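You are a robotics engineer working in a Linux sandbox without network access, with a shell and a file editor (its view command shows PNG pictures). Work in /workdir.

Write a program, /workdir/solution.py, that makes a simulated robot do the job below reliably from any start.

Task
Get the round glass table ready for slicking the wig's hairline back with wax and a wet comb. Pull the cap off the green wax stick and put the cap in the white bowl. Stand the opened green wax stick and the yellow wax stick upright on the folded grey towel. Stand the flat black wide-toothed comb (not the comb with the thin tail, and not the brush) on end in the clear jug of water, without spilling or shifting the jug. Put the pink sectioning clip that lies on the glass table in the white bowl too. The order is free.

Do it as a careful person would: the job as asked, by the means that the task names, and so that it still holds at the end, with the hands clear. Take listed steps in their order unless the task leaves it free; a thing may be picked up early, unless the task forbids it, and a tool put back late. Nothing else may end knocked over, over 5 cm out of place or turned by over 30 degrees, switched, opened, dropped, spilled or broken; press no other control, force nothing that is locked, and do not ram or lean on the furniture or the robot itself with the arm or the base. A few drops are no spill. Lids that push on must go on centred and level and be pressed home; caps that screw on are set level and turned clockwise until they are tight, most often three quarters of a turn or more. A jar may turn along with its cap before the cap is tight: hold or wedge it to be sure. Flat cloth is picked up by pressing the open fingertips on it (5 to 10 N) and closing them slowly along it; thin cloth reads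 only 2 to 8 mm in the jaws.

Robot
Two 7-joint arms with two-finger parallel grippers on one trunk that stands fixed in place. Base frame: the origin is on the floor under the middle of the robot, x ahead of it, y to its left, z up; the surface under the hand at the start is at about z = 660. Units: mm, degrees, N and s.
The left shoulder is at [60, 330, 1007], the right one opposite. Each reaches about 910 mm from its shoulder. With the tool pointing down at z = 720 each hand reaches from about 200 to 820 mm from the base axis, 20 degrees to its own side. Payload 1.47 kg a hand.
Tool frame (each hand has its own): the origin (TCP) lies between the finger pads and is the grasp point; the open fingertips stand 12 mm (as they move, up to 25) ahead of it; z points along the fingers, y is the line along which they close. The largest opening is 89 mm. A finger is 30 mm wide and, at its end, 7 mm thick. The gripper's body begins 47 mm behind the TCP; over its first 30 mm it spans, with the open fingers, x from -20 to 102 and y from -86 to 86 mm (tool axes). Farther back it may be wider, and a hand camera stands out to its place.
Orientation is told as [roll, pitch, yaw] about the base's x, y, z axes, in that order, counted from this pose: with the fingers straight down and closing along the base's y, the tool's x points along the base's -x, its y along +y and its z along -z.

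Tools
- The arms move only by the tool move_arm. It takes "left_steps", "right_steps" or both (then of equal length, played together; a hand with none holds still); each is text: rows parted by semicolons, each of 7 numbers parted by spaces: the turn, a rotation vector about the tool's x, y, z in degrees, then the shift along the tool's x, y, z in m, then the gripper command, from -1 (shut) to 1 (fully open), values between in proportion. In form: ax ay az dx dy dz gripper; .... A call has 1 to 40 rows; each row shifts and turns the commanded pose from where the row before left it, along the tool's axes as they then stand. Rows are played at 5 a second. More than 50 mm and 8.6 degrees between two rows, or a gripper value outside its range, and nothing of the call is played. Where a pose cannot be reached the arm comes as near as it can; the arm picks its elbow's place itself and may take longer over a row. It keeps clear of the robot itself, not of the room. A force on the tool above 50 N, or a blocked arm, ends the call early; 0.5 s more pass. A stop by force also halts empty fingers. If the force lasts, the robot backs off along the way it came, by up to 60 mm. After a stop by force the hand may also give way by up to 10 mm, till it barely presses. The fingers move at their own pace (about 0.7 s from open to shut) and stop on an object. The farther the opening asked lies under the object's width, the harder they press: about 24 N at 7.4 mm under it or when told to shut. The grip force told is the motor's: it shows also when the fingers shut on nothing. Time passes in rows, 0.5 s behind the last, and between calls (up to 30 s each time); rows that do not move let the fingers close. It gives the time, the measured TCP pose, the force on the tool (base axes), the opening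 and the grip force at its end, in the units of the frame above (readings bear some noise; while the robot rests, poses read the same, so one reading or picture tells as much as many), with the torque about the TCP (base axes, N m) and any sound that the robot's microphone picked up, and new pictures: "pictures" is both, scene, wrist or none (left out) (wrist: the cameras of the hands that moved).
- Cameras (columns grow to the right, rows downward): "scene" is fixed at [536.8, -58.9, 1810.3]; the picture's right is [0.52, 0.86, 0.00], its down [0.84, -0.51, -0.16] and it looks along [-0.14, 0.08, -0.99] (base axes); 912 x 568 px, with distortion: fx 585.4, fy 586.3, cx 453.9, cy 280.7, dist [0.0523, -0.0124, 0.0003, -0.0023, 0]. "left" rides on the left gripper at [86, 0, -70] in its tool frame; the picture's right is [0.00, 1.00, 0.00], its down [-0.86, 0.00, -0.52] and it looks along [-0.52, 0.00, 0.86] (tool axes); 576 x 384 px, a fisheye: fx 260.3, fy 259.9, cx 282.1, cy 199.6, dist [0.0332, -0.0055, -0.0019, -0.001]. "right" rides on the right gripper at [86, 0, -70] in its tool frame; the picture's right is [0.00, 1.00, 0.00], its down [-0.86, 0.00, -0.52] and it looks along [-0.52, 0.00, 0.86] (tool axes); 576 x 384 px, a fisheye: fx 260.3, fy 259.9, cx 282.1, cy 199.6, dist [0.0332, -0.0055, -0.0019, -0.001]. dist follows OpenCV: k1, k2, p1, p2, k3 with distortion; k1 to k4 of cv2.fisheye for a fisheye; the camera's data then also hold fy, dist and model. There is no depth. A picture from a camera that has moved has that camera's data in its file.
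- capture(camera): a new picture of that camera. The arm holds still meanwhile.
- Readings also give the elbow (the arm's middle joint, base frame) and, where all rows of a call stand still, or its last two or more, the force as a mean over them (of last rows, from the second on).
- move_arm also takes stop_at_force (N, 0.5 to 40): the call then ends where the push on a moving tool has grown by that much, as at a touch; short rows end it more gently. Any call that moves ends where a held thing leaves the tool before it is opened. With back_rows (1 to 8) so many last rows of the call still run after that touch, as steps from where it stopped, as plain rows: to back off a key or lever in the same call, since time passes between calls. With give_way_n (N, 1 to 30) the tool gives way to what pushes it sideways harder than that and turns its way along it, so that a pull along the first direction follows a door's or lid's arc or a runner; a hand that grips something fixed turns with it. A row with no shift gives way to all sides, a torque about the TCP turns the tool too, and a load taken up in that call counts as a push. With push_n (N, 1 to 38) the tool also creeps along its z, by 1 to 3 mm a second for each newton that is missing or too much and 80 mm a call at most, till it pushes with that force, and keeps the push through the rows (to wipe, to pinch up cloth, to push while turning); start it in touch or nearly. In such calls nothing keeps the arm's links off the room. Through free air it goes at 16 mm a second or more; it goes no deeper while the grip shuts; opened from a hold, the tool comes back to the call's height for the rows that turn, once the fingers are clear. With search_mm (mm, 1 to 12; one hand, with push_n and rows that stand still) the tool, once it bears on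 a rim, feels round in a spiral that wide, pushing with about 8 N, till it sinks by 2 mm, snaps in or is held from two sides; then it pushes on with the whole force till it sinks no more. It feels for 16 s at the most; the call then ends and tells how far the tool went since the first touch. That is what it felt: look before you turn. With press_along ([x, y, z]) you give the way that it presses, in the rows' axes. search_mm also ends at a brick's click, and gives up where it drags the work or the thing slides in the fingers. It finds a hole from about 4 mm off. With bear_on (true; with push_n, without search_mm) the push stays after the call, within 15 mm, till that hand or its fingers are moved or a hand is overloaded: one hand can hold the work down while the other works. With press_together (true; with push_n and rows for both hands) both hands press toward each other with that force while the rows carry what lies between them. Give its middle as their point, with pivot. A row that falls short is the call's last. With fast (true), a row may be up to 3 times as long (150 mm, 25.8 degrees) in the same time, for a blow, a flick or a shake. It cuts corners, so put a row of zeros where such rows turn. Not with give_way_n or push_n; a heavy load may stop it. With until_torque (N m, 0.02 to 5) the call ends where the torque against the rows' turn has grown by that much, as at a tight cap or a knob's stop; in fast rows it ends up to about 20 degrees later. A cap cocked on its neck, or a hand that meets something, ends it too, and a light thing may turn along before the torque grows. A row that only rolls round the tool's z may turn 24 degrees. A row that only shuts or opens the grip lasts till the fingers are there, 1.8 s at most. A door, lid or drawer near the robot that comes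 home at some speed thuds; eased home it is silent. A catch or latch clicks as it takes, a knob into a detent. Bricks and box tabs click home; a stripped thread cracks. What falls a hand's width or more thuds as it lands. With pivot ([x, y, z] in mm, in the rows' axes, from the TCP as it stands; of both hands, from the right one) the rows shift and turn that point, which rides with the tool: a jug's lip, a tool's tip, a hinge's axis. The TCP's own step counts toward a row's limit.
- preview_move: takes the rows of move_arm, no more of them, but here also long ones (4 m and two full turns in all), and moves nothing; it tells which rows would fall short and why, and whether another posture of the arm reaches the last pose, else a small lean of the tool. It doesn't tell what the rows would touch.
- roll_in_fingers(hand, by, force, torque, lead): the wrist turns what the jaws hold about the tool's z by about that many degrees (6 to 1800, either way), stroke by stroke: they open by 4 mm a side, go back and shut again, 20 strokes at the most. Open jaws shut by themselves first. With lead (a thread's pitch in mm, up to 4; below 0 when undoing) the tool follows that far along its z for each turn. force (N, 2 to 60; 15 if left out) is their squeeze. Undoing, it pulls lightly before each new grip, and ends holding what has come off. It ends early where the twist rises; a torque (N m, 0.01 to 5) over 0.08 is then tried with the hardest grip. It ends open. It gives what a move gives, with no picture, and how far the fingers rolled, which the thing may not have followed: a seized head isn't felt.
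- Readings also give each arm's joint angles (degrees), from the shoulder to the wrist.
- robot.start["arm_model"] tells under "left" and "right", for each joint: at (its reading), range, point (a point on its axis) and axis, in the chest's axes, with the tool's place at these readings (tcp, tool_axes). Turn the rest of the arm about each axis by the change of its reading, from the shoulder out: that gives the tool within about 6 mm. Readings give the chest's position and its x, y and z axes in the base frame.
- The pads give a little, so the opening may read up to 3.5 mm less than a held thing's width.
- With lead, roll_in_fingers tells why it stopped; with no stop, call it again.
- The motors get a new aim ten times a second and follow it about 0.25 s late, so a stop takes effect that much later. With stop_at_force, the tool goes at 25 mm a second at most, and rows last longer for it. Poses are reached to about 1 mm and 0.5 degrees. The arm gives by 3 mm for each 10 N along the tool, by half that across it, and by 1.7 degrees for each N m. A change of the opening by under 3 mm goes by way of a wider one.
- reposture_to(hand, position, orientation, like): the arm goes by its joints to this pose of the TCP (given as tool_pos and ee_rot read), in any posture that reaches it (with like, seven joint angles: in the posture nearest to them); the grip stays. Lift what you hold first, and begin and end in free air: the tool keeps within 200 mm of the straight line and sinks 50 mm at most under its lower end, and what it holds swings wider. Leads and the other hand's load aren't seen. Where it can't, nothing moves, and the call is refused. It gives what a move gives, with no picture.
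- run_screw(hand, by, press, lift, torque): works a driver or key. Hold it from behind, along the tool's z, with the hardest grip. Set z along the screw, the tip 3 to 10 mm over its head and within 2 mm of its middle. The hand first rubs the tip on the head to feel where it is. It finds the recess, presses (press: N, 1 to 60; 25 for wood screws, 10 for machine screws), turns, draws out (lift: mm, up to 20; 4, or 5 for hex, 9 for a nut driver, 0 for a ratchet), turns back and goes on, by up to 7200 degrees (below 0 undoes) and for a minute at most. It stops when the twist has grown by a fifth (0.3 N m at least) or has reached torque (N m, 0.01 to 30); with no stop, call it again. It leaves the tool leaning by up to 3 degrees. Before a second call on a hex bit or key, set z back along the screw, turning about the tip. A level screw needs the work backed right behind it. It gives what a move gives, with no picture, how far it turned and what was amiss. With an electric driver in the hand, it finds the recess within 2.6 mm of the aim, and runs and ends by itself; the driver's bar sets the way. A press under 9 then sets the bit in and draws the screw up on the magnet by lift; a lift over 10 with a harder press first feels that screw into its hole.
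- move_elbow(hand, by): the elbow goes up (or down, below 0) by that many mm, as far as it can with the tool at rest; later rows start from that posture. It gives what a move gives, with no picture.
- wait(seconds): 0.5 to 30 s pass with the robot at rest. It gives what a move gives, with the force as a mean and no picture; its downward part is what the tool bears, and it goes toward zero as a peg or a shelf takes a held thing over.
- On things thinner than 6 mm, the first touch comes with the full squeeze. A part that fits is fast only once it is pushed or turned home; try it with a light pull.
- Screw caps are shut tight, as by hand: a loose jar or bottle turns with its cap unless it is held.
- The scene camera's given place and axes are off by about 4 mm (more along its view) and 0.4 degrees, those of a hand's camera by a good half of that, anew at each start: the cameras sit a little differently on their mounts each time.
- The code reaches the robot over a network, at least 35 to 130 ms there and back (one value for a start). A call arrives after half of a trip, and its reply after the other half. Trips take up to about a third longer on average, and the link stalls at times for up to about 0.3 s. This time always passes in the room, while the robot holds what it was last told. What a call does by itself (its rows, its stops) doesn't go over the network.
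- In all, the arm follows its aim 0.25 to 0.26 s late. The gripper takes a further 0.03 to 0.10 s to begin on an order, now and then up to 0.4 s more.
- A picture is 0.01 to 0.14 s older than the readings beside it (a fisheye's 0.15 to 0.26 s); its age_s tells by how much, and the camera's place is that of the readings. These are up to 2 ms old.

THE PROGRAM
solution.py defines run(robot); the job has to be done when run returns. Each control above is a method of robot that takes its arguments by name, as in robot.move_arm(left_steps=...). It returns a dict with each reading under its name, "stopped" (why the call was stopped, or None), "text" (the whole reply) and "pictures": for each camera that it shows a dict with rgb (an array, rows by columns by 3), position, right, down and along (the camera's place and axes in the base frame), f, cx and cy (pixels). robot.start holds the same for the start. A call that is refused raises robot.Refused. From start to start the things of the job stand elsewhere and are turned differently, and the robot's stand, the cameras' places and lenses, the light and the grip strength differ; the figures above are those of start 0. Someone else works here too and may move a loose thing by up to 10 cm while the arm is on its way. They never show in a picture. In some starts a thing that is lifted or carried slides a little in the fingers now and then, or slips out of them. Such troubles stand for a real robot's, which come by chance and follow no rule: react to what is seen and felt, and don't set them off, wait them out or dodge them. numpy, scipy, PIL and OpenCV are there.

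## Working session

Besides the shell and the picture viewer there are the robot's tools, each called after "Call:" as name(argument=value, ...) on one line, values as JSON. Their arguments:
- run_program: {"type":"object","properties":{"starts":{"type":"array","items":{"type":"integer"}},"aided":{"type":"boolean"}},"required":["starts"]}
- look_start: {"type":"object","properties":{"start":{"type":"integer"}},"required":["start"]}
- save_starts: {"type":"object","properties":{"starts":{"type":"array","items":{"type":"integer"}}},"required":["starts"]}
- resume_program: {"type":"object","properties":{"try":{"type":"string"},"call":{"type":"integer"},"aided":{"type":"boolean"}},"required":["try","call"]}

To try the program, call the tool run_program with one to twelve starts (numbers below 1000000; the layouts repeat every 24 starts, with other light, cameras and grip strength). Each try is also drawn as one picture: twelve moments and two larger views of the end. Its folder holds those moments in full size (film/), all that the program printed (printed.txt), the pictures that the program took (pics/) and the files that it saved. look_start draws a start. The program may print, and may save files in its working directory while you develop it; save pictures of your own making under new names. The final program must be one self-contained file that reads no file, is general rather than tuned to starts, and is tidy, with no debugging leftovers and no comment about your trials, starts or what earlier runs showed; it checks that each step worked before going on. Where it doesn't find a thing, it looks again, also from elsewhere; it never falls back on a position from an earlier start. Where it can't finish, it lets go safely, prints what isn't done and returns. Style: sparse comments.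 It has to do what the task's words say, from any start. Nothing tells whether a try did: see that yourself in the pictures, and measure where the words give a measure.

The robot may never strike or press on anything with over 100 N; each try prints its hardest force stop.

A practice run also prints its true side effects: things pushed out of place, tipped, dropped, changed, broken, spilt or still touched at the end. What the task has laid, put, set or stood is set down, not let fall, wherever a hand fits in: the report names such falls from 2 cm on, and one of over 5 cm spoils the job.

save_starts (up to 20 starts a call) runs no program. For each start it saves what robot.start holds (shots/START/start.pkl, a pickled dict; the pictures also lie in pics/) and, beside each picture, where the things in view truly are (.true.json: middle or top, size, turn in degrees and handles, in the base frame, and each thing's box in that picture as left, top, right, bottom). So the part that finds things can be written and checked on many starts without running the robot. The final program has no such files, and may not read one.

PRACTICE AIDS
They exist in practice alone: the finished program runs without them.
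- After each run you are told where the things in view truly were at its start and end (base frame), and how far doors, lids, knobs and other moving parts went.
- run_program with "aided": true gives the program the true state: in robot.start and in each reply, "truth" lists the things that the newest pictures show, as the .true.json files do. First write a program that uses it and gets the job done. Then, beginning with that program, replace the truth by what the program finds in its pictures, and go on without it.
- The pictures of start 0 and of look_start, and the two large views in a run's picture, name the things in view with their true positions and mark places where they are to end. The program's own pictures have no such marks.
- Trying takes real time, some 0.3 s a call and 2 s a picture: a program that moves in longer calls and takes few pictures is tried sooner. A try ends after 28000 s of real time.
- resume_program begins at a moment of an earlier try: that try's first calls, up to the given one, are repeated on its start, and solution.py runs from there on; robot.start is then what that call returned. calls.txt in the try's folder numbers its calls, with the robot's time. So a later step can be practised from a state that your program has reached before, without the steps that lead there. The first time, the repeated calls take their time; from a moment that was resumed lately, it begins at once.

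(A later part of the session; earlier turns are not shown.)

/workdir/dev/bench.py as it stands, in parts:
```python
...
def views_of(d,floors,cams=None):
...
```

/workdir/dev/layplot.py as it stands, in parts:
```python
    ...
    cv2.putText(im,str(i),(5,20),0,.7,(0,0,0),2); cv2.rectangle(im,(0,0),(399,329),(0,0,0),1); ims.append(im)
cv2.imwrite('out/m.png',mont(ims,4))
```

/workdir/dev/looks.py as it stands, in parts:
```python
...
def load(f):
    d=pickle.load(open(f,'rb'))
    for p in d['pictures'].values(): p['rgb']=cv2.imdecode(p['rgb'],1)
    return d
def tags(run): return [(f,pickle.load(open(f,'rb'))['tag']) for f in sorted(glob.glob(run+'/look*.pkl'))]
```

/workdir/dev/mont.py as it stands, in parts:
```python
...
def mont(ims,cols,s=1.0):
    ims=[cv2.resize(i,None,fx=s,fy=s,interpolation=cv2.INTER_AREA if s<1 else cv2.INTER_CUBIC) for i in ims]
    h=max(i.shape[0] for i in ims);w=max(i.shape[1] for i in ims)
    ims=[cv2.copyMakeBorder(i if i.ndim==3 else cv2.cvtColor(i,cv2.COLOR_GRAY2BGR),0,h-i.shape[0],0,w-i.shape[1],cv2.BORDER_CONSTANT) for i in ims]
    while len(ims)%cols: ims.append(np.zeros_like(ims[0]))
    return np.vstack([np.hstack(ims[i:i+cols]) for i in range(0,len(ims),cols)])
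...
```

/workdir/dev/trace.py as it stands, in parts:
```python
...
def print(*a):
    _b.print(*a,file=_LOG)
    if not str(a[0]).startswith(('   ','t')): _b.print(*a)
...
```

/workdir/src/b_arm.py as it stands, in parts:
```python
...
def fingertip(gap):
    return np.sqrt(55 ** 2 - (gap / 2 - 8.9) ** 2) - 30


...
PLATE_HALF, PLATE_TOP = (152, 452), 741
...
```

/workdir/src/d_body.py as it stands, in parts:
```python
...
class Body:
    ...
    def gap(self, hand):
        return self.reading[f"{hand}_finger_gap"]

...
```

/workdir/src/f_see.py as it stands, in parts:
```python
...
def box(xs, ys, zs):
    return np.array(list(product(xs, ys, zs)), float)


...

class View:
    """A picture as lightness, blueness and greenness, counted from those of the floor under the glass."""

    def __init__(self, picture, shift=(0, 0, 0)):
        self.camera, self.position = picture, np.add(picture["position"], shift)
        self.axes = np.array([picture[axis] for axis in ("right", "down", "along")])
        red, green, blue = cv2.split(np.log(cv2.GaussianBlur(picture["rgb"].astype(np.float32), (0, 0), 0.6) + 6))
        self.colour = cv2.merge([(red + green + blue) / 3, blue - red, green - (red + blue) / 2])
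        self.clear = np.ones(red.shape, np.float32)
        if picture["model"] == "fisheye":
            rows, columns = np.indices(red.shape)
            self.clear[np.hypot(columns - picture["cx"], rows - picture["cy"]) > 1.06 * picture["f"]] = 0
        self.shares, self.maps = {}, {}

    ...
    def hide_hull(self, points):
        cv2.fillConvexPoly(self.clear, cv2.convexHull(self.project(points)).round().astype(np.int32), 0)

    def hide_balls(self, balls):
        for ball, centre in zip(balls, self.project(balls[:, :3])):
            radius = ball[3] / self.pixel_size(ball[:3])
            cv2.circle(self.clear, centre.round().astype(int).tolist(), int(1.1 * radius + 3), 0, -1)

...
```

```bash
cd /workdir && cat src/e_plan.py
```

```text
# ---------------------------------------------------------------- grasps, goals and plans

HEADINGS = np.arange(-180.0, 180, 15)
STICKS = ("green", "yellow")
HOME_OF = {"cap": "bowl", "green": "towel", "yellow": "towel", "clip": "bowl", "comb": "jug"}
RIM = {"table": TABLE, "towel": TOWEL_TOP, "bowl": TABLE + 57, "jug": TABLE + 115}
FLOOR = TABLE + 4
CAP_SEAT = 89
SPINE = 10
Jaws = namedtuple("Jaws", "approach width least most release")
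JAWS = {"green": Jaws(OPEN, 45, 40, 49, 62), "yellow": Jaws(OPEN, 45, 40, 49, 62), "cap": Jaws(74, 48, 30, 52, 55),
        "clip": Jaws(42, 12, 7, 23, 22), "comb": Jaws(50, 24, 15, 30, 42)}
SPREAD = 66
STAND_OFF = 75
HOVER = 930
LEVELS = (765, 815, 870, 915)
COMFORTABLE, HOPELESS = 9, 70


def upright(pose):
    return pose[2, 2] > 0.94


def middle(name, pose):
    return carried(pose, SHAPES[name][:2]).mean(-2)


def without(things, *names):
    return {name: pose for name, pose in things.items() if name not in names}


def pinch(point, axes, width):
    """The tool pose whose lowest fingertip corner just clears the surface that the point lies on."""
    lowest = 15 * abs(axes[2, 0]) - fingertip(width) * axes[2, 2]
    pads = axes[:, 2] * (fingertip(width) - 5) * [1, 1, 0]
    return frame(point - pads + (0, 0, lowest + 0.8), axes)


def around(point, axes, depth=5):
    return frame(point - depth * axes[:, 2], axes)


def grasps(name, pose):
    """Ways to take a thing, as (cost, tool pose, the thing's pose turned to suit that grasp)."""
    origin, found = pose[:3, 3], []
    if name in ("clip", "comb"):
        spots = [(0, 0, (25, 0, 0)), (0, 180, (25, 0, 0))] if name == "clip" else [
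            (cost, 0, (along, -SPINE, 0)) for cost, along in ((0, 63), (5, 45), (5, 86))]
        for (cost, end, spot), side, tilt in product(spots, (0, 180), (-30, -20, -10, 0, 10, 20, 30)):
            turned = pose @ frame(axes=rz(end))
            axes = pointing(heading_of(turned[:, 0]) + side, tilt)
            under = carried(turned, [spot])[0] - (0, 0, 3 * (name == "comb"))
            found.append((cost + hinge(abs(tilt), 22), pinch(under, axes, JAWS[name].width), turned))
    elif upright(pose):
        tilts, height = ((-15, 0, 15, 30), 24) if name == "cap" else ((0, 15, 30, 45, 60), 75)
        for heading, tilt in product(HEADINGS, tilts):
            found.append((hinge(abs(tilt - 25), 30), around(origin + (0, 0, height), pointing(heading, tilt)),
                          frame(origin, rz(heading))))
    else:
        heading = heading_of(pose[:, 2])
        spot = carried(pose, [(0, 0, 17 if name == "cap" else 62)])[0]
        for side, tilt in product((0, 180), (-45, -30, -15, 0, 15, 30, 45)):
            tool = around(spot + (0, 0, 5), pointing(heading + side, tilt), 2)
            held = frame(spot - (0, 0, 24), rz(heading + side)) if name == "cap" else pose
            found.append((hinge(abs(tilt), 40), tool, held))
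    return found


def offset_in_bowl(name, things):
    if name in things:
        offset = middle(name, things[name])[:2] - things["bowl"][:2, 3]
        if np.linalg.norm(offset) < 50:
            return offset
    return None


def table_top(things):
    """The outline round all that stands on the table, which the glass is sure to fill."""
    marks = [carried(pose, SHAPES[name][:2]) for name, pose in without(things, "towel").items()]
    marks.append(carried(things["towel"], np.array(list(product((-1, 1), (-1, 1), [0]))) * (*TOWEL_HALF, 0)))
    return cv2.convexHull(np.concatenate(marks)[:, :2].astype(np.float32))


def goals(name, home, things, room):
    """Poses in which a thing may be let go, as (cost, pose)."""
    centre, found = np.r_[things[HOME_OF[name]][:2, 3], FLOOR], []
    if home == "table":
        outline, axes = table_top(things), things[name][:3, :3] if name == "comb" else np.eye(3)
        for x, y in product(range(250, 701, 35), range(-385, 386, 35)):
            free = room.distances(np.array([[x, y, TABLE + 30, 0]]))[0, room.names != "table"].min()
            inside = cv2.pointPolygonTest(outline, (x, y), True)
            found.append((hinge(100 - free, 20) + hinge(30 - inside, 8) + hinge(np.hypot(x - 480, y), 90), x, y))
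        found = [(cost, frame((x, y, TABLE + 3 * (name == "comb")), rz(heading) @ axes))
                 for cost, x, y in sorted(found)[:8] for heading in HEADINGS]
        found = [(cost + crowding(room.distances(placed(pose, load_balls(name)))[:, 1:].min() + 15), pose)
                 for cost, pose in found]
    elif name in STICKS:
        others = [things[n][:2, 3] for n in things if n in HOME_OF and n != name]
        for along, across in product((-70, -55, -25, 0, 25, 55, 70), (-28, 0, 28)):
            spot = np.r_[carried(things[home], [(along, across, 0)])[0, :2], TOWEL_TOP]
            near = min(np.linalg.norm(spot[:2] - other) for other in others)
            cost = hinge(abs(abs(along) - 55), 18) + hinge(abs(across), 35) + hinge(110 - near, 15)
            found += [(cost, frame(spot, rz(heading))) for heading in HEADINGS if cost < 12]
    elif name == "cap":
        taken = offset_in_bowl("clip", things)
        for heading, side, lean in product(HEADINGS, (-1, 1), (-15, 0, 15)):
            offset = rz(heading)[:, 0] * side * 13
            cost = hinge(abs(lean), 25) + (0 if taken is None else hinge(offset[:2] @ taken + 220, 50))
            found.append((cost, frame(centre + offset + (0, 0, abs(lean) / 2.4), rz(heading) @ ry(lean))))
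    elif name == "clip":
        taken = offset_in_bowl("cap", things)
        for heading, side in product(HEADINGS, (-1, 1)):
            along, across = rz(heading).T[:2]
            aside = 18 if taken is None else np.clip(32 + side * across[:2] @ taken, 18, 45)
            chord = np.sqrt(42 ** 2 - (min(aside, 28) + 7) ** 2)
            foot = centre + side * min(aside, 28) * across - along * (chord - 10)
            found.append((hinge(aside - 18, 5), frame(foot, rz(heading) @ ry(-42)) @ frame((55, 0, 0))))
    else:
        for heading, lean in product(HEADINGS, (10, -10)):
            foot = centre + rz(heading)[:, 0] * lean * 0.9
            found.append((0, frame(foot, rz(heading) @ ry(lean - 90)) @ frame((105, 0, 0))))
    return found


def on_towel(spot, things, margin=0):
    local = rz(-heading_of(things["towel"][:, 0]))[:2, :2] @ (spot - things["towel"][:2, 3])
    return bool((np.abs(local) < np.subtract(TOWEL_HALF, margin)).all())


def level_under(spot, things):
    return TOWEL_TOP if "towel" in things and on_towel(spot, things) else TABLE


def at_level(name, tool, held, level):
    """The tool raised until the lowest part of what it holds is at that level."""
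    ends = carried(tool @ held, SHAPES[name][:2])
    return raised(tool, np.maximum(level + SHAPES[name][2] - ends[..., 2].min(-1), 0))


def hover_over(tool):
    return raised(tool, np.maximum(HOVER - tool[..., 2, 3], 30))


def leaving(home, tool):
    return raised(tool, 70) if home == "bowl" else backed(tool, STAND_OFF)


def approach_legs(tool, gap, touching=()):
    stand_off = backed(tool, STAND_OFF)
    return [Leg(tool, gap, touching, steps=1), Leg(stand_off, gap, touching), Leg(hover_over(stand_off), gap)]


def supports(name, things):
    """What the thing rests on, which the fingers may have to touch."""
    return ("towel",) if on_towel(things[name][:2, 3], things) else ()


def rate_carries(name, home, arm, room, things, q, held, spent, limit=900):
    """Pairs the postures q, holding the thing, with goals; gives (cost, index of q, tool goal, level)."""
    goal_cost, goal = map(np.array, zip(*goals(name, home, things, room)))
    jaws, levels = JAWS[name], np.array([level for level in LEVELS if level > RIM[home] + 30])
    within = (home, *(n for n in ("cap", "clip") if home == "bowl" and offset_in_bowl(n, things) is not None))
    _, first, kind = np.unique(held.round(2) + 0, axis=0, return_index=True, return_inverse=True)
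    tool = goal[None] @ np.linalg.inv(held[first])[:, None]
    wrist = tool[..., :3, 3] - 247 * tool[..., :3, 2] - arm.shoulder
    guess = (goal_cost + hinge(tool[..., 2, 2] + 0.45, 0.25)
             + [crowding(room.clearance(placed(tools, hand_balls(jaws.release)), within)) for tools in tool]
             + hinge(np.linalg.norm(wrist, axis=-1) - 620, 25)
             + hinge(np.abs(wrap(heading_of(tool[..., 0]) - heading_of(wrist))) - 70, 60))
    guess = (spent[:, None] + guess[kind])[..., None] + hinge(levels - levels[0], 90)
    luck = np.random.default_rng(0).exponential(2.5, guess.shape)
    i, j, k = np.unravel_index(np.argsort((guess + luck).ravel())[:limit], guess.shape)
    tool, held, level = tool[kind[i], j], held[i], levels[k]
    away = leaving(home, tool)
    cost, _ = rate(arm, room, q[i], [
        Leg(at_level(name, arm.tool(q[i]), held, level), jaws.width, supports(name, things)),
        Leg(at_level(name, tool, held, level), jaws.width, load=placed(held, load_balls(name)), steps=8),
        Leg(tool, jaws.release, within),
        Leg(away, jaws.release, within, steps=2),
        Leg(hover_over(away), jaws.release, steps=2)])
    return cost + spent[i] + goal_cost[j] + hinge(level - levels[0], 90), i, tool, level


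@dataclass
class Plan:
    cost: float = np.inf
    hand: str = None
    tool: np.ndarray = None
    hover: np.ndarray = None
    held: np.ndarray = None
    home: str = None
    holder: "Plan" = None
    slide: np.ndarray = None


def cheapest(plans):
    return min(plans, key=lambda plan: plan.cost, default=Plan())


def starts(arm, room, options, gap, touching=()):
    """The best postures for grasps, as (cost, index of the grasp, posture there, posture hovering)."""
    found = [(cost + strain, index, q) for index, (cost, tool, _) in enumerate(options)
             for strain, q in good_postures(arm, room, tool, gap, touching)]
    if not found:
        return [np.empty(0)] * 4
    _, index, q = map(np.array, zip(*sorted(found, key=lambda entry: entry[0])[:300]))
    cost, hover = rate(arm, room, q, approach_legs(np.array([options[i][1] for i in index]), gap, touching))
    cost += np.array([options[i][0] for i in index])
    return [values[cost < HOPELESS] for values in (cost, index, q, hover)]


def under_plate(name, pose):
    balls = placed(pose, load_balls(name))
    return (balls[..., 0] - balls[..., 3]).min(-1) < PLATE_HALF[0] + 12


def warned(options, hand, failures):
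    """Makes grasps dearer that are like ones which went wrong."""
    for cost, tool, held in options:
        for failed_hand, failed in failures:
            distance, angle = apart(tool, failed)
            cost += COMFORTABLE * (distance < 14 and angle < 45) * (1 + (failed_hand == hand and angle < 8))
        yield cost, tool, held


def plan_transfer(body, name, home, things, failures=()):
    plans = []
    for hand, arm in () if under_plate(name, things[name]) else body.arms.items():
        room = body.room(without(things, name), hand, HOME)
        options = list(warned(grasps(name, things[name]), hand, failures))
        cost, index, q, hover = starts(arm, room, options, JAWS[name].approach, supports(name, things))
        if len(cost):
            held = np.array([np.linalg.inv(options[i][1]) @ options[i][2] for i in index])
            total, i, _, _ = rate_carries(name, home, arm, room, things, q, held, cost)
            best = i[total.argmin()]
            plans.append(Plan(total.min(), hand, options[index[best]][1], hover[best], held[best], home))
    return cheapest(plans)


def pull_legs(tool):
    clear = raised(tool, 45)
    aside = raised(clear, 15)
    aside[..., :2, 3] += 90 * tool[..., :2, 0] / np.linalg.norm(tool[..., :2, 0], axis=-1, keepdims=True)
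    return [Leg(clear, 49, steps=1), Leg(aside, 49, steps=2)]


def plan_uncapping(body, things, failures):
    """One hand holds the stick low from one side while the other takes the cap from the opposite side."""
    foot, rest, holders, plans = things["green"][:3, 3], without(things, "green", "cap"), [], []
    holds = [(0, around(foot + (0, 0, 60), pointing(heading, tilt), 7), None)
             for heading, tilt in product(HEADINGS, (72, 80))]
    for hand in HANDS:
        options = list(warned(holds, hand, failures))
        cost, index, q, hover = starts(body.arms[hand], body.room(rest, hand, HOME), options, OPEN)
        unlike = {}
        for i in np.argsort(cost):
            unlike.setdefault(round(heading_of(holds[index[i]][1][:, 2])), i)
        holders += [(Plan(cost[i], hand, holds[index[i]][1], hover[i]), q[i], heading) for heading, i in unlike.items()]
    for holder, holding, heading in sorted(holders, key=lambda entry: entry[0].cost):
        if holder.cost > cheapest(plans).cost - 3:
            break
        hand = other_hand(holder.hand)
        arm, room = body.arms[hand], body.room(rest, hand, holding)
        cap = frame(foot + (0, 0, CAP_SEAT), rz(heading))
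        options = [(hinge(-30 - tilt, 10), around(cap[:3, 3] + (0, 0, 24), pointing(heading, tilt)), cap)
                   for tilt in (-30, -40)]
        cost, index, q, hover = starts(arm, room, options, JAWS["cap"].approach)
        if len(cost):
            tools = np.array([options[i][1] for i in index])
            pulling, q = rate(arm, room, q, pull_legs(tools))
            held = np.linalg.inv(tools) @ cap
            total, i, _, _ = rate_carries("cap", "bowl", arm, body.room(without(things, "cap"), hand, HOME), things,
                                          q, held, holder.cost + cost + pulling, limit=250)
            best = i[total.argmin()]
            plans.append(Plan(total.min(), hand, tools[best], hover[best], held[best], "bowl", holder))
    return cheapest(plans)


def slides(body, things):
    """Where the comb can be slid to, as (cost, its pose there, its turn), the most promising first."""
    comb, outline, room = things["comb"], table_top(things), body.room(without(things, "comb"), "left", HOME)
    moves = np.array(list(product(range(-150, 151, 25), range(-150, 151, 25), range(-90, 91, 15))), float)
    ends = frame(comb[:3, 3] + moves * (1, 1, 0), rz(moves[:, 2]) @ comb[:3, :3])
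    lying = placed(np.array(between(comb, ends, np.linspace(0, 1, 6))), load_balls("comb"))
    free = room.distances(lying)[..., ~np.isin(room.names, ("table", "plate"))].min((-1, -2))
    inside = [min(cv2.pointPolygonTest(outline, tuple(tip), True) for tip in tips) for tips in lying[-1, :, ::3, :2]]
    keep = (free.min(0) > min(12, free[0, 0] - 1)) & (np.array(inside) > -25) & (np.abs(moves).sum(1) > 35)
    keep &= ~under_plate("comb", frame((-10, 0, 0)) @ ends)
    ends, moves = ends[keep], moves[keep]
    takes = [np.linalg.inv(comb) @ tool for cost, tool, _ in grasps("comb", comb) if cost < 1]
    space = np.max([room.clearance(placed(ends @ take, hand_balls(JAWS["comb"].approach))) for take in takes], 0)
    cost = crowding(space - 15) + hinge(np.hypot(*moves.T[:2]), 120) + hinge(np.abs(moves[:, 2]), 60)
    order = np.argsort(cost)
    return cost[order], ends[order], moves[order, 2]


def plan_sliding(body, things, failures):
    """Presses the comb with both fingertips and slides it to where a hand can take it to the jug."""
    comb, presses, tried, plans = things["comb"], [], [], []
    for along, side, tilt in product((-55, -25, 0, 25, 55), (-90, 90), (-35, -22, -10, 10, 22, 35)):
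        axes = pointing(heading_of(comb[:, 0]) + side, tilt)
        corner = axes @ (-14 * np.sign(tilt), 0, fingertip(SPREAD))
        spot = carried(comb, [(along, -SPINE, 0)])[0] + (0, 0, 3)
        presses.append((hinge(abs(tilt), 30) + hinge(abs(along), 45), frame(spot - corner, axes), None))
    rooms = {hand: body.room(without(things, "comb"), hand, HOME) for hand in HANDS}
    begun = {hand: starts(body.arms[hand], rooms[hand], list(warned(presses, hand, failures)), SPREAD) for hand in HANDS}
    for promise, end, angle in zip(*slides(body, things)):
        if len(tried) == 5 or promise > cheapest(plans).cost - COMFORTABLE:
            break
        if any(abs(angle - other) < 40 and apart(end, pose)[0] < 90 for other, pose in tried):
            continue
        tried.append((angle, end))
        later = plan_transfer(body, "comb", "jug", {**things, "comb": end}).cost
        for hand, (cost, index, q, hover) in begun.items():
            if len(cost):
                tools = np.array([presses[i][1] for i in index])
                slid = end @ np.linalg.inv(comb) @ tools
                legs = [Leg(slid, SPREAD, steps=5), *approach_legs(slid, SPREAD)[1:]]
                total = rate(body.arms[hand], rooms[hand], q, legs)[0] + cost + later
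                k = total.argmin()
                plans.append(Plan(total[k], hand, tools[k], hover[k], slide=slid[k]))
    return cheapest(plans)
```

```bash
cd /workdir && cat src/g_job.py; cat dev/stub.py dev/trace.py dev/looks.py dev/bench.py
```

```text
# ---------------------------------------------------------------- the job

WORDING = {"cap": "the cap is not in the bowl", "green": "the opened green stick does not stand on the towel",
           "yellow": "the yellow stick does not stand on the towel", "clip": "the clip is not in the bowl",
           "comb": "the comb does not stand in the jug"}
ROUNDS = 18


def capped(things):
    return np.linalg.norm(things["cap"][:3, 3] - carried(things["green"], [(0, 0, CAP_SEAT)])[0]) < 20


def is_done(name, things):
    if name not in things or HOME_OF[name] not in things:
        return False
    pose = things[name]
    if name in STICKS:
        opened = name != "green" or "cap" not in things or not capped(things)
        return opened and upright(pose) and on_towel(pose[:2, 3], things, margin=25)
    if name == "comb":
        return abs(pose[2, 0]) > 0.7 and np.linalg.norm(pose[:2, 3] - things["jug"][:2, 3]) < 60
    return offset_in_bowl(name, things) is not None


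def displacement(name, before, after):
    """The motion of a thing between two sightings, leaving out turns that make no difference to it."""
    axis = 0 if name in ("clip", "comb", "towel") else 2
    angle = 0 if abs(before[2, axis]) > 0.9 else wrap(heading_of(after[:, axis]) - heading_of(before[:, axis]))
    if name in ("clip", "towel", "cap"):
        angle = wrap(2 * angle) / 2
    a, b = (pose[:3, 3] if name == "towel" else middle(name, pose) for pose in (before, after))
    tipped = abs(abs(before[2, axis]) - abs(after[2, axis])) > 0.3
    return frame(b) @ frame(axes=rz(angle)) @ frame(-a), np.inf if tipped else np.linalg.norm(b - a) + abs(angle)


class Job:
    def __init__(self, robot):
        self.body = Body(robot)
        self.eyes = Eyes(self.body)
        self.things = self.eyes.things
        self.failures = []

    def run(self):
        for _ in range(ROUNDS):
            plan = Plan()
            try:
                self.clear_away()
                self.eyes.survey()
                name, plan = self.next_step()
                if name is None:
                    break
                if plan.holder:
                    self.uncap(plan)
                elif plan.slide is not None:
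                    self.slide(plan)
                else:
                    self.transfer(name, plan)
            except (Mishap, self.body.robot.Refused) as trouble:
                print(f"Looking again: {trouble}.")
                if plan.hand:
                    self.failures.append(((plan.holder or plan).hand, (plan.holder or plan).tool))
        else:
            self.clear_away()
            self.eyes.survey()
        undone = [WORDING[name] for name in HOME_OF if not is_done(name, self.things)]
        print("Not done: " + "; ".join(undone) + "." if undone else "Done.")

    def next_step(self):
        """The first open step that the arms can do comfortably, or else the least awkward one."""
        things, options = self.things, []
        if not all(home in things for home in HOME_OF.values()):
            return None, None
        for name in HOME_OF:
            if name in things and not is_done(name, things):
                options.append((name, self.plan(name)))
                if options[-1][1].cost < COMFORTABLE:
                    break
        name, plan = min(options, key=lambda option: option[1].cost, default=(None, Plan()))
        return (name, plan) if plan.cost < HOPELESS else (None, None)

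    def plan(self, name):
        body, things, failures = self.body, self.things, self.failures
        if name in ("cap", "green") and {"cap", "green"} <= set(things) and capped(things):
            if upright(things["green"]):
                return plan_uncapping(body, things, failures) if name == "cap" else Plan()
            return plan_transfer(body, name, "table", without(things, "cap"), failures) if name == "green" else Plan()
        plan = plan_transfer(body, name, HOME_OF[name], things, failures)
        if name == "comb" and plan.cost > 2 * COMFORTABLE:
            detour = plan_sliding(body, things, failures)
            detour.cost += COMFORTABLE
            return cheapest([plan, detour])
        if plan.cost > HOPELESS / 2:
            detour = plan_transfer(body, name, "table", things, failures)
            detour.cost += HOPELESS / 2
            return cheapest([plan, detour])
        return plan

    def withdraw(self, hand):
        body = self.body
        tool = body.aim[hand]
        if tool[2, 3] < HOVER - 40:
            exits = np.array([backed(tool, STAND_OFF), raised(tool, 70)])
            cost, _ = rate(body.arms[hand], body.room({}, hand), np.array([body.joints(hand)] * 2),
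                           [Leg(exits, OPEN), Leg(hover_over(exits), OPEN)])
            way_out = exits[int(cost[0] > cost[1] + COMFORTABLE)]
            body.glide(hand, way_out, hover_over(way_out), pace=20)

    def park(self, hand):
        self.withdraw(hand)
        self.body.swing(hand, HOME, self.things)

    def clear_away(self):
        for hand in sorted(HANDS, key=lambda hand: -self.body.aim[hand][2, 3]):
            self.park(hand)
            if self.body.gap(hand) < OPEN - 5:
                self.body.grip(hand, OPEN)

    def move(self, hand, *poses, **options):
        if not self.body.glide(hand, *poses, **options):
            raise Mishap(self.body.reading["stopped"] or f"the {hand} hand fell short of its aim")

    def approach(self, name, plan, opening):
        """Brings the hand close to the thing, looking on the way; gives the tool pose to end in."""
        body, hand, tool = self.body, plan.hand, plan.tool
        ignoring = (name, "cap") if name == "green" and "cap" in self.things and capped(self.things) else (name,)
        body.grip(hand, opening)
        body.swing(hand, plan.hover, self.things)
        for stop in range(3):
            stops = hover_over(backed(tool, STAND_OFF)), backed(tool, STAND_OFF), backed(tool, 35), tool
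            if stop == 0 and not body.can_follow(hand, *stops):
                raise Mishap(f"the {name} cannot be reached that way")
            self.move(hand, stops[stop], pace=(30, 30, 12)[stop])
            before = self.things[name]
            self.eyes.look(hand, name)
            if name not in self.things:
                raise Mishap(f"the {name} is not where it was")
            motion, size = displacement(name, before, self.things[name])
            if size > 30:
                raise Mishap(f"the {name} has moved")
            tool = motion @ tool
            touching = supports(name, self.things)
            cost, _ = rate(body.arms[hand], body.room(without(self.things, *ignoring), hand), body.joints(hand)[None],
                           [Leg(backed(tool, 35 if stop == 2 else STAND_OFF)[None], opening, touching),
                            Leg(tool[None], opening, touching)])
            if cost[0] > plan.cost + 2 * COMFORTABLE:
                raise Mishap(f"something is in the way to the {name}")
        self.move(hand, backed(tool, 35))
        return tool

    def close_on(self, name, hand):
        jaws = JAWS[name]
        if not jaws.least < self.body.grip(hand, 0) < jaws.most:
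            self.body.grip(hand, jaws.approach)
            raise Mishap(f"the fingers missed the {name}")

    def reach_down(self, hand, tool):
        """Lowers the fingertips until they touch, which should be at the given pose."""
        body = self.body
        self.move(hand, raised(tool, 7), pace=5, stop_at_force=4)
        if not body.feel(hand, raised(tool, -10)) or abs(body.pose(hand)[2, 3] - tool[2, 3]) > 3.5:
            raise Mishap("the fingertips did not touch where they should")
        return raised(tool, body.pose(hand)[2, 3] - tool[2, 3])

    def transfer(self, name, plan):
        hand, jaws = plan.hand, JAWS[name]
        tool = self.approach(name, plan, jaws.approach)
        if name in ("clip", "comb"):
            sinking = (fingertip(jaws.approach) - fingertip(jaws.width)) * tool[2, 2] + 0.8
            self.move(hand, raised(self.reach_down(hand, raised(tool, -sinking)), sinking))
        else:
            self.move(hand, tool, pace=5, stop_at_force=4)
        self.close_on(name, hand)
        self.deliver(name, plan)

    def uncap(self, plan):
        body, holder = self.body, plan.holder
        hold = self.approach("green", holder, OPEN)
        self.move(holder.hand, hold, pace=5, stop_at_force=4)
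        self.close_on("green", holder.hand)
        plan.tool = hold @ np.linalg.inv(holder.tool) @ plan.tool
        try:
            body.grip(plan.hand, JAWS["cap"].approach)
            body.swing(plan.hand, plan.hover, without(self.things, "green", "cap"))
            self.move(plan.hand, hover_over(backed(plan.tool, STAND_OFF)), backed(plan.tool, 45))
            self.move(plan.hand, plan.tool, pace=5, stop_at_force=4)
            self.close_on("cap", plan.hand)
            clear, aside = (leg.end for leg in pull_legs(plan.tool))
            if not body.glide(plan.hand, raised(plan.tool, 12), clear, pace=5) or not self.holds("cap", plan.hand):
                body.grip(plan.hand, JAWS["cap"].approach)
                raise Mishap("the cap did not come off in the fingers")
            body.glide(plan.hand, aside)
        finally:
            body.grip(holder.hand, OPEN)
        self.park(holder.hand)
        self.deliver("cap", plan)

    def slide(self, plan):
        body, hand = self.body, plan.hand
        pressed = self.reach_down(hand, self.approach("comb", plan, SPREAD))
        body.glide(hand, pressed, pressed, push_n=4)
        body.glide(hand, raised(plan.slide, body.aim[hand][2, 3] - plan.slide[2, 3]), pace=6, push_n=4)
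        self.eyes.expect("comb", body.pose(hand) @ np.linalg.inv(pressed) @ self.things["comb"])
        body.glide(hand, raised(body.aim[hand], 15), pace=8)

    def holds(self, name, hand):
        return self.body.gap(hand) > JAWS[name].least - 3

    def carry(self, name, hand, *poses):
        self.eyes.expect(name, None)
        arrived = self.body.glide(hand, *poses, pace=22)
        if not self.holds(name, hand):
            raise Mishap(f"the {name} slipped out of the fingers")
        return arrived

    def way_to(self, name, hand, held, home, things):
        """The best way to a goal that the arm can really follow, as (lifted, over the goal, at the goal)."""
        body = self.body
        cost, _, tools, levels = rate_carries(name, home, body.arms[hand], body.room(without(things, name), hand),
                                              things, body.joints(hand)[None], held[None], np.zeros(1), 500)
        for _ in range(12):
            k = cost.argmin()
            way = at_level(name, body.aim[hand], held, levels[k]), at_level(name, tools[k], held, levels[k]), tools[k]
            if cost[k] > HOPELESS:
                break
            if body.can_follow(hand, *way, leaving(home, tools[k])):
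                return way
            cost += COMFORTABLE * np.exp(-apart(tools[k], tools)[1] / 30) + HOPELESS * (np.arange(len(cost)) == k)
        return None

    def deliver(self, name, plan):
        """Sets what the hand holds down at its goal; failing that, on a free part of the table."""
        body, hand, held = self.body, plan.hand, plan.held
        known = {**self.things, name: body.aim[hand] @ held}
        for home in [plan.home] * 3 + ["table"] * 2:
            known.update(self.things)
            way = self.way_to(name, hand, held, home, known)
            if not way or not self.carry(name, hand, *way[:2]):
                continue
            tool = way[2]
            if home != "table":
                self.eyes.look(hand, home, carrying=(name, body.pose(hand) @ held))
                if home not in self.things:
                    continue
                motion, size = displacement(home, known[home], self.things[home])
                if size > 12:
                    continue
                tool = motion @ tool
            if self.set_down(name, hand, held, home, tool):
                if home != plan.home:
                    raise Mishap(f"the {name} was put on the table for another try")
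                return
            self.carry(name, hand, way[1])
        body.feel(hand, raised(body.aim[hand], TABLE - body.aim[hand][2, 3]))
        self.let_go(name, hand, "table")
        raise Mishap(f"the {name} had to be put down where it was")

    def set_down(self, name, hand, held, home, tool):
        body = self.body
        self.carry(name, hand, raised(tool, max(body.aim[hand][2, 3] - tool[2, 3], 0)),
                   at_level(name, tool, held, RIM[home] + 25))
        touched = body.feel(hand, raised(tool, -25), force=2.5)
        if not self.holds(name, hand):
            raise Mishap(f"the {name} slipped out of the fingers")
        if not touched or body.pose(hand)[2, 3] - tool[2, 3] > (35 if home == "bowl" else 25):
            return False
        self.eyes.expect(name, body.pose(hand) @ held)
        self.let_go(name, hand, home)
        return True

    def let_go(self, name, hand, home):
        self.body.grip(hand, JAWS[name].release)
        away = leaving(home, self.body.aim[hand])
        self.body.glide(hand, away, pace=8)
        self.body.glide(hand, hover_over(away))


def run(robot):
    Job(robot).run()
# ---------------------------------------------------------------- DEV: truth stub and recorder
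import pickle as _pk
_N={'green':'green hair wax stick','yellow':'yellow hair wax stick','bowl':'tint bowl','towel':'folded hand towel','comb':'wide-tooth comb','jug':'water jug','clip':'sectioning clip','cap':'wax stick cap','bottle':'foam mousse bottle'}
def true_things(truth):
    T={t['name']:t for t in truth};out={}
    for n,full in _N.items():
        t=T.get(full)
        if t is None: continue
        c=np.array(t['centre'],float);y=t.get('yaw',0);tilt=t.get('tilt',0);lo=t['foot_top_z'][0]
        if n in('green','yellow'):
            b=T.get(n+' wax stick twist base')
            if tilt<20: out[n]=frame((c[0],c[1],c[2]-58),rz(y))
            elif b:
                ax=np.array(b['axis']);ax/=np.linalg.norm(ax);x=np.cross([0,0,1.],ax);x/=np.linalg.norm(x)
                out[n]=frame(c-58*ax,np.c_[x,np.cross(ax,x),ax])
        elif n=='cap':
            if tilt<45 or tilt>135: out[n]=frame(c-(0,0,17),rz(y))
            else:
                print('cap truth',t); R=rz(y)@ry(90); out[n]=frame(c-17*R[:,2],R)
        elif n=='jug': out[n]=frame((*(c-10*rz(y)[:,0])[:2],660),rz(y))
        elif n=='comb':
            if t['foot_top_z'][1]-lo>120: out[n]=frame(c,ry(-90))
            else: out[n]=frame(c,rz(y+180)@np.diag([1.,-1,-1]) if tilt<90 else rz(y+180))
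        elif n=='clip': out[n]=frame((c[0],c[1],lo),rz(y))
        else: out[n]=frame((c[0],c[1],660),rz(y))
    return out
_COUNT=[0]
def record(body,replies,tag):
    d={k:v for k,v in body.reading.items() if k not in('pictures','text','truth')};d['tag']=tag;d['pictures']={};d['truth']={}
    for r in replies:
        for c,p in r['pictures'].items():
            p=dict(p);p['rgb']=cv2.imencode('.png',p['rgb'])[1];d['pictures'][c]=p
        d['truth'].update({t['name']:t for t in r.get('truth',[])})
    _pk.dump(d,open('look%02d.pkl'%_COUNT[0],'wb'));_COUNT[0]+=1
    return list(d['truth'].values())
class Eyes:
    def __init__(s,body): s.body=body;s.things={};s.first=True
    def _see(s,cams,tag):
        new=true_things(record(s.body,[s.body.robot.capture(camera=c) for c in cams],tag))
        for n,p in new.items():
            if n in s.things and np.linalg.norm(p[:3,3]-s.things[n][:3,3])>8: print('   seen',n,s.things[n][:3,3].round(),'->',p[:3,3].round(),tag)
        return new
    def survey(s):
        s.things.update(s._see(['scene','left','right'],'survey'))
        if s.first:
            s.first=False
            for hand,sg in(('left',1),('right',-1)):
                for x,y in((380,190),(640,170)):
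                    T=frame((x,sg*y,940),pointing(sg*-15,31));q=good_postures(s.body.arms[hand],s.body.room({},hand),T,OPEN)[0][1]
                    s.body.swing(hand,q,{});s.body.glide(hand,T);s.things.update(s._see([hand],'tour'))
                s.body.swing(hand,HOME,{})
    def look(s,hand,name,carrying=None):
        new=s._see([hand]+(['scene',other_hand(hand)] if carrying else []),'%s %s %s'%(hand,name,carrying[0] if carrying else '-'))
        if carrying:
            p=new.pop(carrying[0],None)
            if p is not None and carrying[0] in('green','yellow','cap'): print('   held off',(p[:3,3]-carrying[1][:3,3]).round())
        s.things.update(new)
    def expect(s,name,pose):
        if pose is None: s.things.pop(name,None)
        else: s.things[name]=pose
# ---------------------------------------------------------------- DEV: tracing
import builtins as _b, pickle as _pk2
_LOG=open('log.txt','w',buffering=1); _MOVES=open('moves.pkl','wb',buffering=0)
def print(*a):
    _b.print(*a,file=_LOG)
    if not str(a[0]).startswith(('   ','t')): _b.print(*a)
def _trace():
    play,ns,sw,gl,cf=Body.play,Job.next_step,Body.swing,Body.glide,Body.can_follow
    def play2(s,hand,rows,**o):
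        ok=play(s,hand,rows,**o);r=s.reading
        extra=[l[-110:] for l in r['text'].split('\n') if 'heard' in l or 'reach' in l]
        st=(r['stopped'] or '')
        if not ok or extra: print('   t%.0f %s %s gap %.1f %s %s'%(r['time'],hand[0],np.round(r[hand+'_tool_pos']),s.gap(hand),'touch' if 'as much as was asked' in st else st[:150],extra or ''))
        return ok
    def gl2(s,hand,*poses,**o):
        q,aim=s.joints(hand),s.aim[hand];ok=gl(s,hand,*poses,**o)
        _pk2.dump((hand,q,aim,poses,o,s.joints(hand),ok),_MOVES)
        return ok
    def cf2(s,hand,*poses):
        ok=cf(s,hand,*poses)
        if not ok: print('   cannot follow',hand,s.joints(hand).round());_pk2.dump((hand,s.joints(hand),s.aim[hand],poses,'preview',None,ok),_MOVES)
        return ok
    def ns2(s):
        n,p=ns(s)
        if n: print('t%.0f STEP %s %s cost %.1f %s'%(s.body.reading['time'],n,p.hand,p.cost,'slide' if p.slide is not None else p.home))
        return n,p
    def sw2(s,hand,goal,things):
        sw(s,hand,goal,things)
        if np.abs(s.joints(hand)-goal).max()>12: print('   swing off',hand,goal.round(),s.joints(hand).round())
    Body.play,Job.next_step,Body.swing,Body.glide,Body.can_follow=play2,ns2,sw2,gl2,cf2
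_trace()
import pickle,glob,cv2,numpy as np
def load(f):
    d=pickle.load(open(f,'rb'))
    for p in d['pictures'].values(): p['rgb']=cv2.imdecode(p['rgb'],1)
    return d
def tags(run): return [(f,pickle.load(open(f,'rb'))['tag']) for f in sorted(glob.glob(run+'/look*.pkl'))]
import sys,time,collections;sys.path.insert(0,'dev')
from looks import *;from mont import mont
import os
exec(''.join(open(f).read()+'\n' for f in ['src/a_geom.py','src/b_arm.py','src/d_body.py','src/e_plan.py','src/f_see.py','src/f_comb.py','src/g_job.py'] if os.path.exists(f)))
_src=open('dev/stub.py').read();exec(_src[:_src.index('_COUNT')])
_st=pickle.load(open('shots/0/start.pkl','rb'))
class _R: start=_st
BODY=Body(_R)
RUNS=sorted(glob.glob('runs/00[89]_*')+glob.glob('runs/010_*'))
def views_of(d,floors,cams=None):
    BODY.reading=d;out=[]
    for cam,p in d['pictures'].items():
        if cams and cam not in cams: continue
        v=View(p);v.hide_hull(box((-150,0,150),range(-450,451,100),[740]))
        for h in HANDS:
            if h==cam:
                for hull in finger_hulls(BODY.gap(h)): v.hide_hull(carried(BODY.pose(h),hull))
            else: v.hide_balls(BODY.balls(h))
        if cam not in floors: floors[cam]=v.floor_colour()
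        v.balance(floors[cam]);v.name=cam;out.append(v)
    return out
def paint(v,poses=()):
    im=(255*(v.camera['rgb'][...,::-1]/255.)**.7).astype(np.uint8).copy();im[v.clear==0]//=2;im[v.clear==0,2]+=60
    for kind,pose in poses:
        if pose is None: continue
        for part in (LOOKS[kind].parts if kind in LOOKS else COMB_PARTS): cv2.polylines(im,[(cv2.convexHull(v.project(carried(pose,part[2])))*16).astype(np.int32)],True,(0,255,255),1,cv2.LINE_AA,4)
    return im
def classes(v):
    col=dict(water=(255,160,60),grey=(150,150,150),white=(255,255,255),green=(0,255,0),yellow=(0,255,255),pink=(255,0,255),blue=(255,0,0),black=(0,0,160));im=np.zeros(v.clear.shape+(3,),np.float32)
    for k,c in col.items(): s=v.shares[k][...,None];im=im*(1-s)+s*np.array(c)
    return (im*(.4+.6*v.clear[...,None])).astype(np.uint8)
```

View /workdir/start0/pics/000_scene.png

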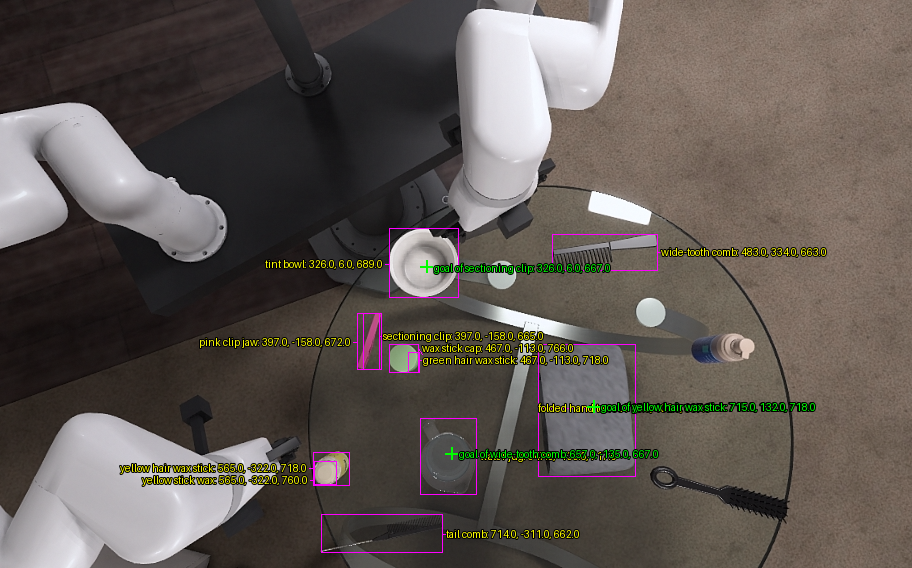

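```bash
cd /workdir && cat dev/mont.py && ls runs && python - <<'P'
import sys;sys.path.insert(0,'dev')
from looks import *
for f,t in tags('runs/010_start3'): print(f[-6:-4],t,end=' | ')
import json
print()
for t in json.load(open('shots/0/pics/000_scene.true.json')) if False else []: print(t)
import glob;print(glob.glob('shots/0/**',recursive=True))
P
```

```text
import sys,cv2,numpy as np
def mont(ims,cols,s=1.0):
    ims=[cv2.resize(i,None,fx=s,fy=s,interpolation=cv2.INTER_AREA if s<1 else cv2.INTER_CUBIC) for i in ims]
    h=max(i.shape[0] for i in ims);w=max(i.shape[1] for i in ims)
    ims=[cv2.copyMakeBorder(i if i.ndim==3 else cv2.cvtColor(i,cv2.COLOR_GRAY2BGR),0,h-i.shape[0],0,w-i.shape[1],cv2.BORDER_CONSTANT) for i in ims]
    while len(ims)%cols: ims.append(np.zeros_like(ims[0]))
    return np.vstack([np.hstack(ims[i:i+cols]) for i in range(0,len(ims),cols)])
if __name__=='__main__':
    out,cols,s=sys.argv[1],int(sys.argv[2]),float(sys.argv[3])
    ims=[]
    for f in sys.argv[4:]:
        im=cv2.imread(f); cv2.putText(im,f.split('/')[-1][:-4],(4,16),0,.55,(0,255,255),1,cv2.LINE_AA); ims.append(im)
    cv2.imwrite(out,mont(ims,cols,s))
003_start0
004_start0
005_start0
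006_start0
007_start19
008_start0
009_start1
009_start2
009_start3
009_start4
009_start5
009_start6
009_start7
009_start8
010_start11
010_start15
010_start17
010_start19
010_start23
010_start3
010_start5
010_start9
00 survey | 01 tour | 02 tour | 03 tour | 04 tour | 05 right green - | 06 right green - | 07 right green - | 08 left bowl cap | 09 survey | 10 left green - | 11 left green - | 12 left green - | 13 left towel green | 14 survey | 15 right yellow - | 16 right yellow - | 17 right yellow - | 18 right towel yellow | 19 survey | 20 right clip - | 21 right clip - | 22 right clip - | 23 right bowl clip | 24 survey | 25 left comb - | 26 left comb - | 27 left comb - | 28 left jug comb | 29 survey | 
['shots/0/', 'shots/0/start.pkl', 'shots/0/pics', 'shots/0/pics/000_scene.png', 'shots/0/pics/000_left.json', 'shots/0/pics/000_left.png', 'shots/0/pics/000_scene.json', 'shots/0/pics/000_scene.true.json', 'shots/0/pics/000_right.true.json', 'shots/0/pics/000_right.png', 'shots/0/pics/000_left.true.json', 'shots/0/pics/000_right.json']
```

```bash
cd /workdir && cat > /tmp/m1.py <<'P'
exec(open('dev/bench.py').read())
def finger_hulls(gap):
    tip, y = fingertip(gap), gap / 2
    pad = box((-16, 16), (y - 1, y + 9), (tip + 1, tip - 42))
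    link = np.r_[box((-17, 17), (y - 4, y + 14), [tip - 36]), box((-19, 19), (14, 0.76 * y + 52), [tip - 64 - 0.3 * y])]
    return [pad, link, pad * (1, -1, 1), link * (1, -1, 1), box((0, 22), range(-60, 61, 20), (-70, -46))]
ims=[]
for n in (5,7,12,22,23,27,28,13):
    d=load('runs/010_start3/look%02d.pkl'%n);h=d['tag'].split()[0];fl={}
    v=views_of(d,fl,[h])[0]
    im=(255*(v.camera['rgb'][...,::-1]/255.)**.6).astype(np.uint8).copy()
    cs,_=cv2.findContours((v.clear==0).astype(np.uint8),cv2.RETR_LIST,cv2.CHAIN_APPROX_NONE);cv2.drawContours(im,cs,-1,(0,0,255),1)
    cv2.putText(im,d['tag']+' %.0f'%d[h+'_finger_gap'],(4,16),0,.55,(0,255,255),1);ims.append(im)
cv2.imwrite('out/m.png',mont(ims,3,1))
P
python /tmp/m1.py
```

```text
(no output)
```

View /workdir/out/m.png

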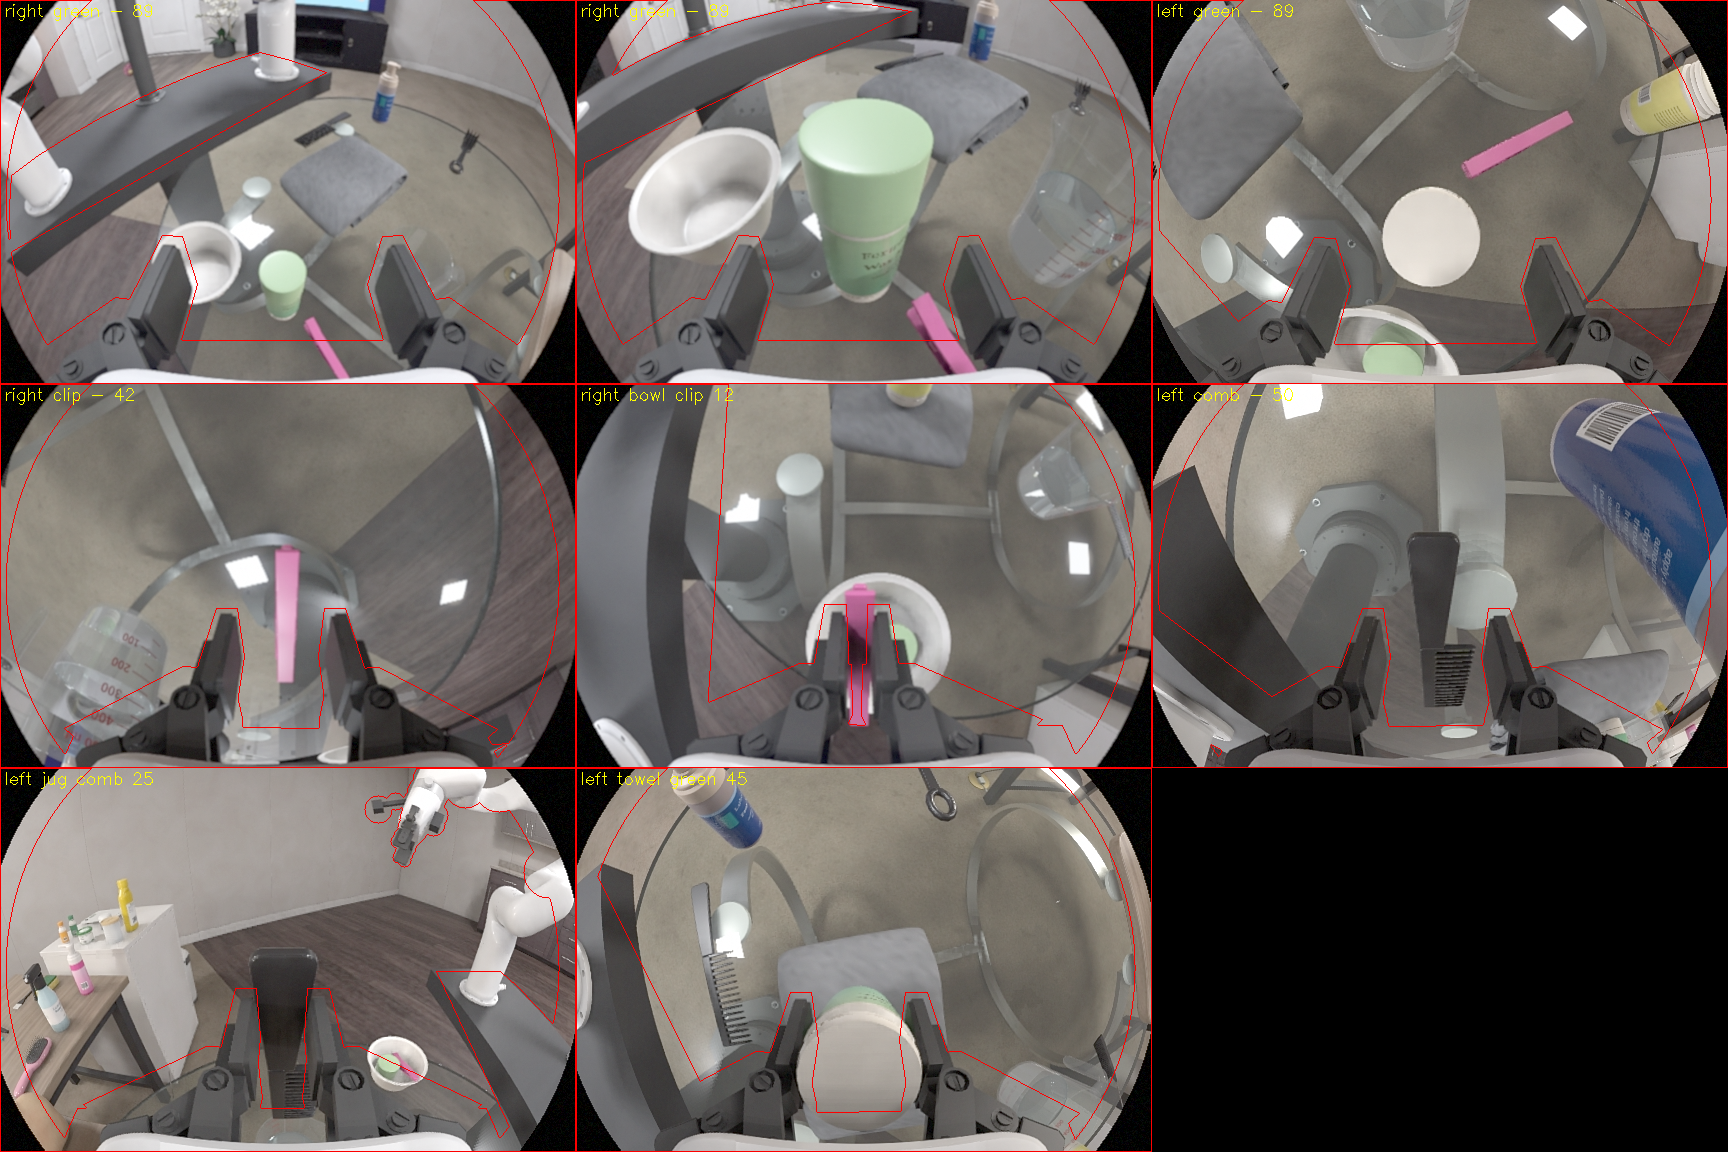

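```bash
cd /workdir && python - <<'P'
s=open('src/f_see.py').read()
a=s.index('def finger_hulls');b=s.index('class View')
s=s[:a]+'''def finger_hulls(gap):
    tip, y = fingertip(gap), gap / 2
    pad = box((-14, 14), (y - 0.5, y + 10), (tip, tip - 42))
    link = np.r_[box((-14, 14), (y - 2, y + 19), [tip - 37]), box((-14, 14), (0.5 * y, 0.76 * y + 32), [tip - 72])]
    return [pad, link, pad * (1, -1, 1), link * (1, -1, 1)]


'''+s[b:]
s=s.replace('''            self.clear[np.hypot(columns - picture["cx"], rows - picture["cy"]) > 1.06 * picture["f"]] = 0
''','''            right, down = (columns - picture["cx"]) / picture["f"], (rows - picture["cy"]) / picture["f"]
            self.clear[(np.hypot(right, down) > 1.06) | (down > 0.61)] = 0
''')
s=s.replace('''    def hide_balls(self, balls):''','''    def hide_plate(self):
        for y, top in product(np.linspace(-1, 1, 17)[1:] * PLATE_HALF[1], [PLATE_TOP]):
            self.hide_hull(box((0, PLATE_HALF[0]), (y - PLATE_HALF[1] / 8, y), (top - 22, top)))

    def hide_balls(self, balls):''').replace("for y, top in product(np.linspace(-1, 1, 17)[1:] * PLATE_HALF[1], [PLATE_TOP]):","for y in np.linspace(-1, 1, 17)[1:] * PLATE_HALF[1]:").replace("(top - 22, top)","(PLATE_TOP - 22, PLATE_TOP)")
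open('src/f_see.py','w').write(s)
s=open('dev/bench.py').read()
s=s.replace("v.hide_hull(box((-150,0,150),range(-450,451,100),[740]))","v.hide_plate()")
open('dev/bench.py','w').write(s)
P
cat > /tmp/m1.py <<'P'
exec(open('dev/bench.py').read())
ims=[]
def ol(v,d,h):
    im=(255*(v.camera['rgb'][...,::-1]/255.)**.7).astype(np.uint8).copy()
    cs,_=cv2.findContours((v.clear==0).astype(np.uint8),cv2.RETR_LIST,cv2.CHAIN_APPROX_NONE);cv2.drawContours(im,cs,-1,(0,0,255),1)
    cv2.putText(im,d['tag']+' '+h,(4,16),0,.55,(0,255,255),1);return im
for n in (7,22,1):
    d=load('runs/010_start3/look%02d.pkl'%n);h=list(d['pictures'])[0];fl={}
    ims.append(ol(views_of(d,fl,[h])[0],d,h))
for n in (0,29):
    d=load('runs/010_start3/look%02d.pkl'%n)
    for v in views_of(d,{}):
        im=ol(v,d,v.name);ims.append(im[150:534,280:856] if v.name=='scene' else im)
cv2.imwrite('out/m.png',mont(ims,3,1))
P
python /tmp/m1.py
```

```text
(no output)
```

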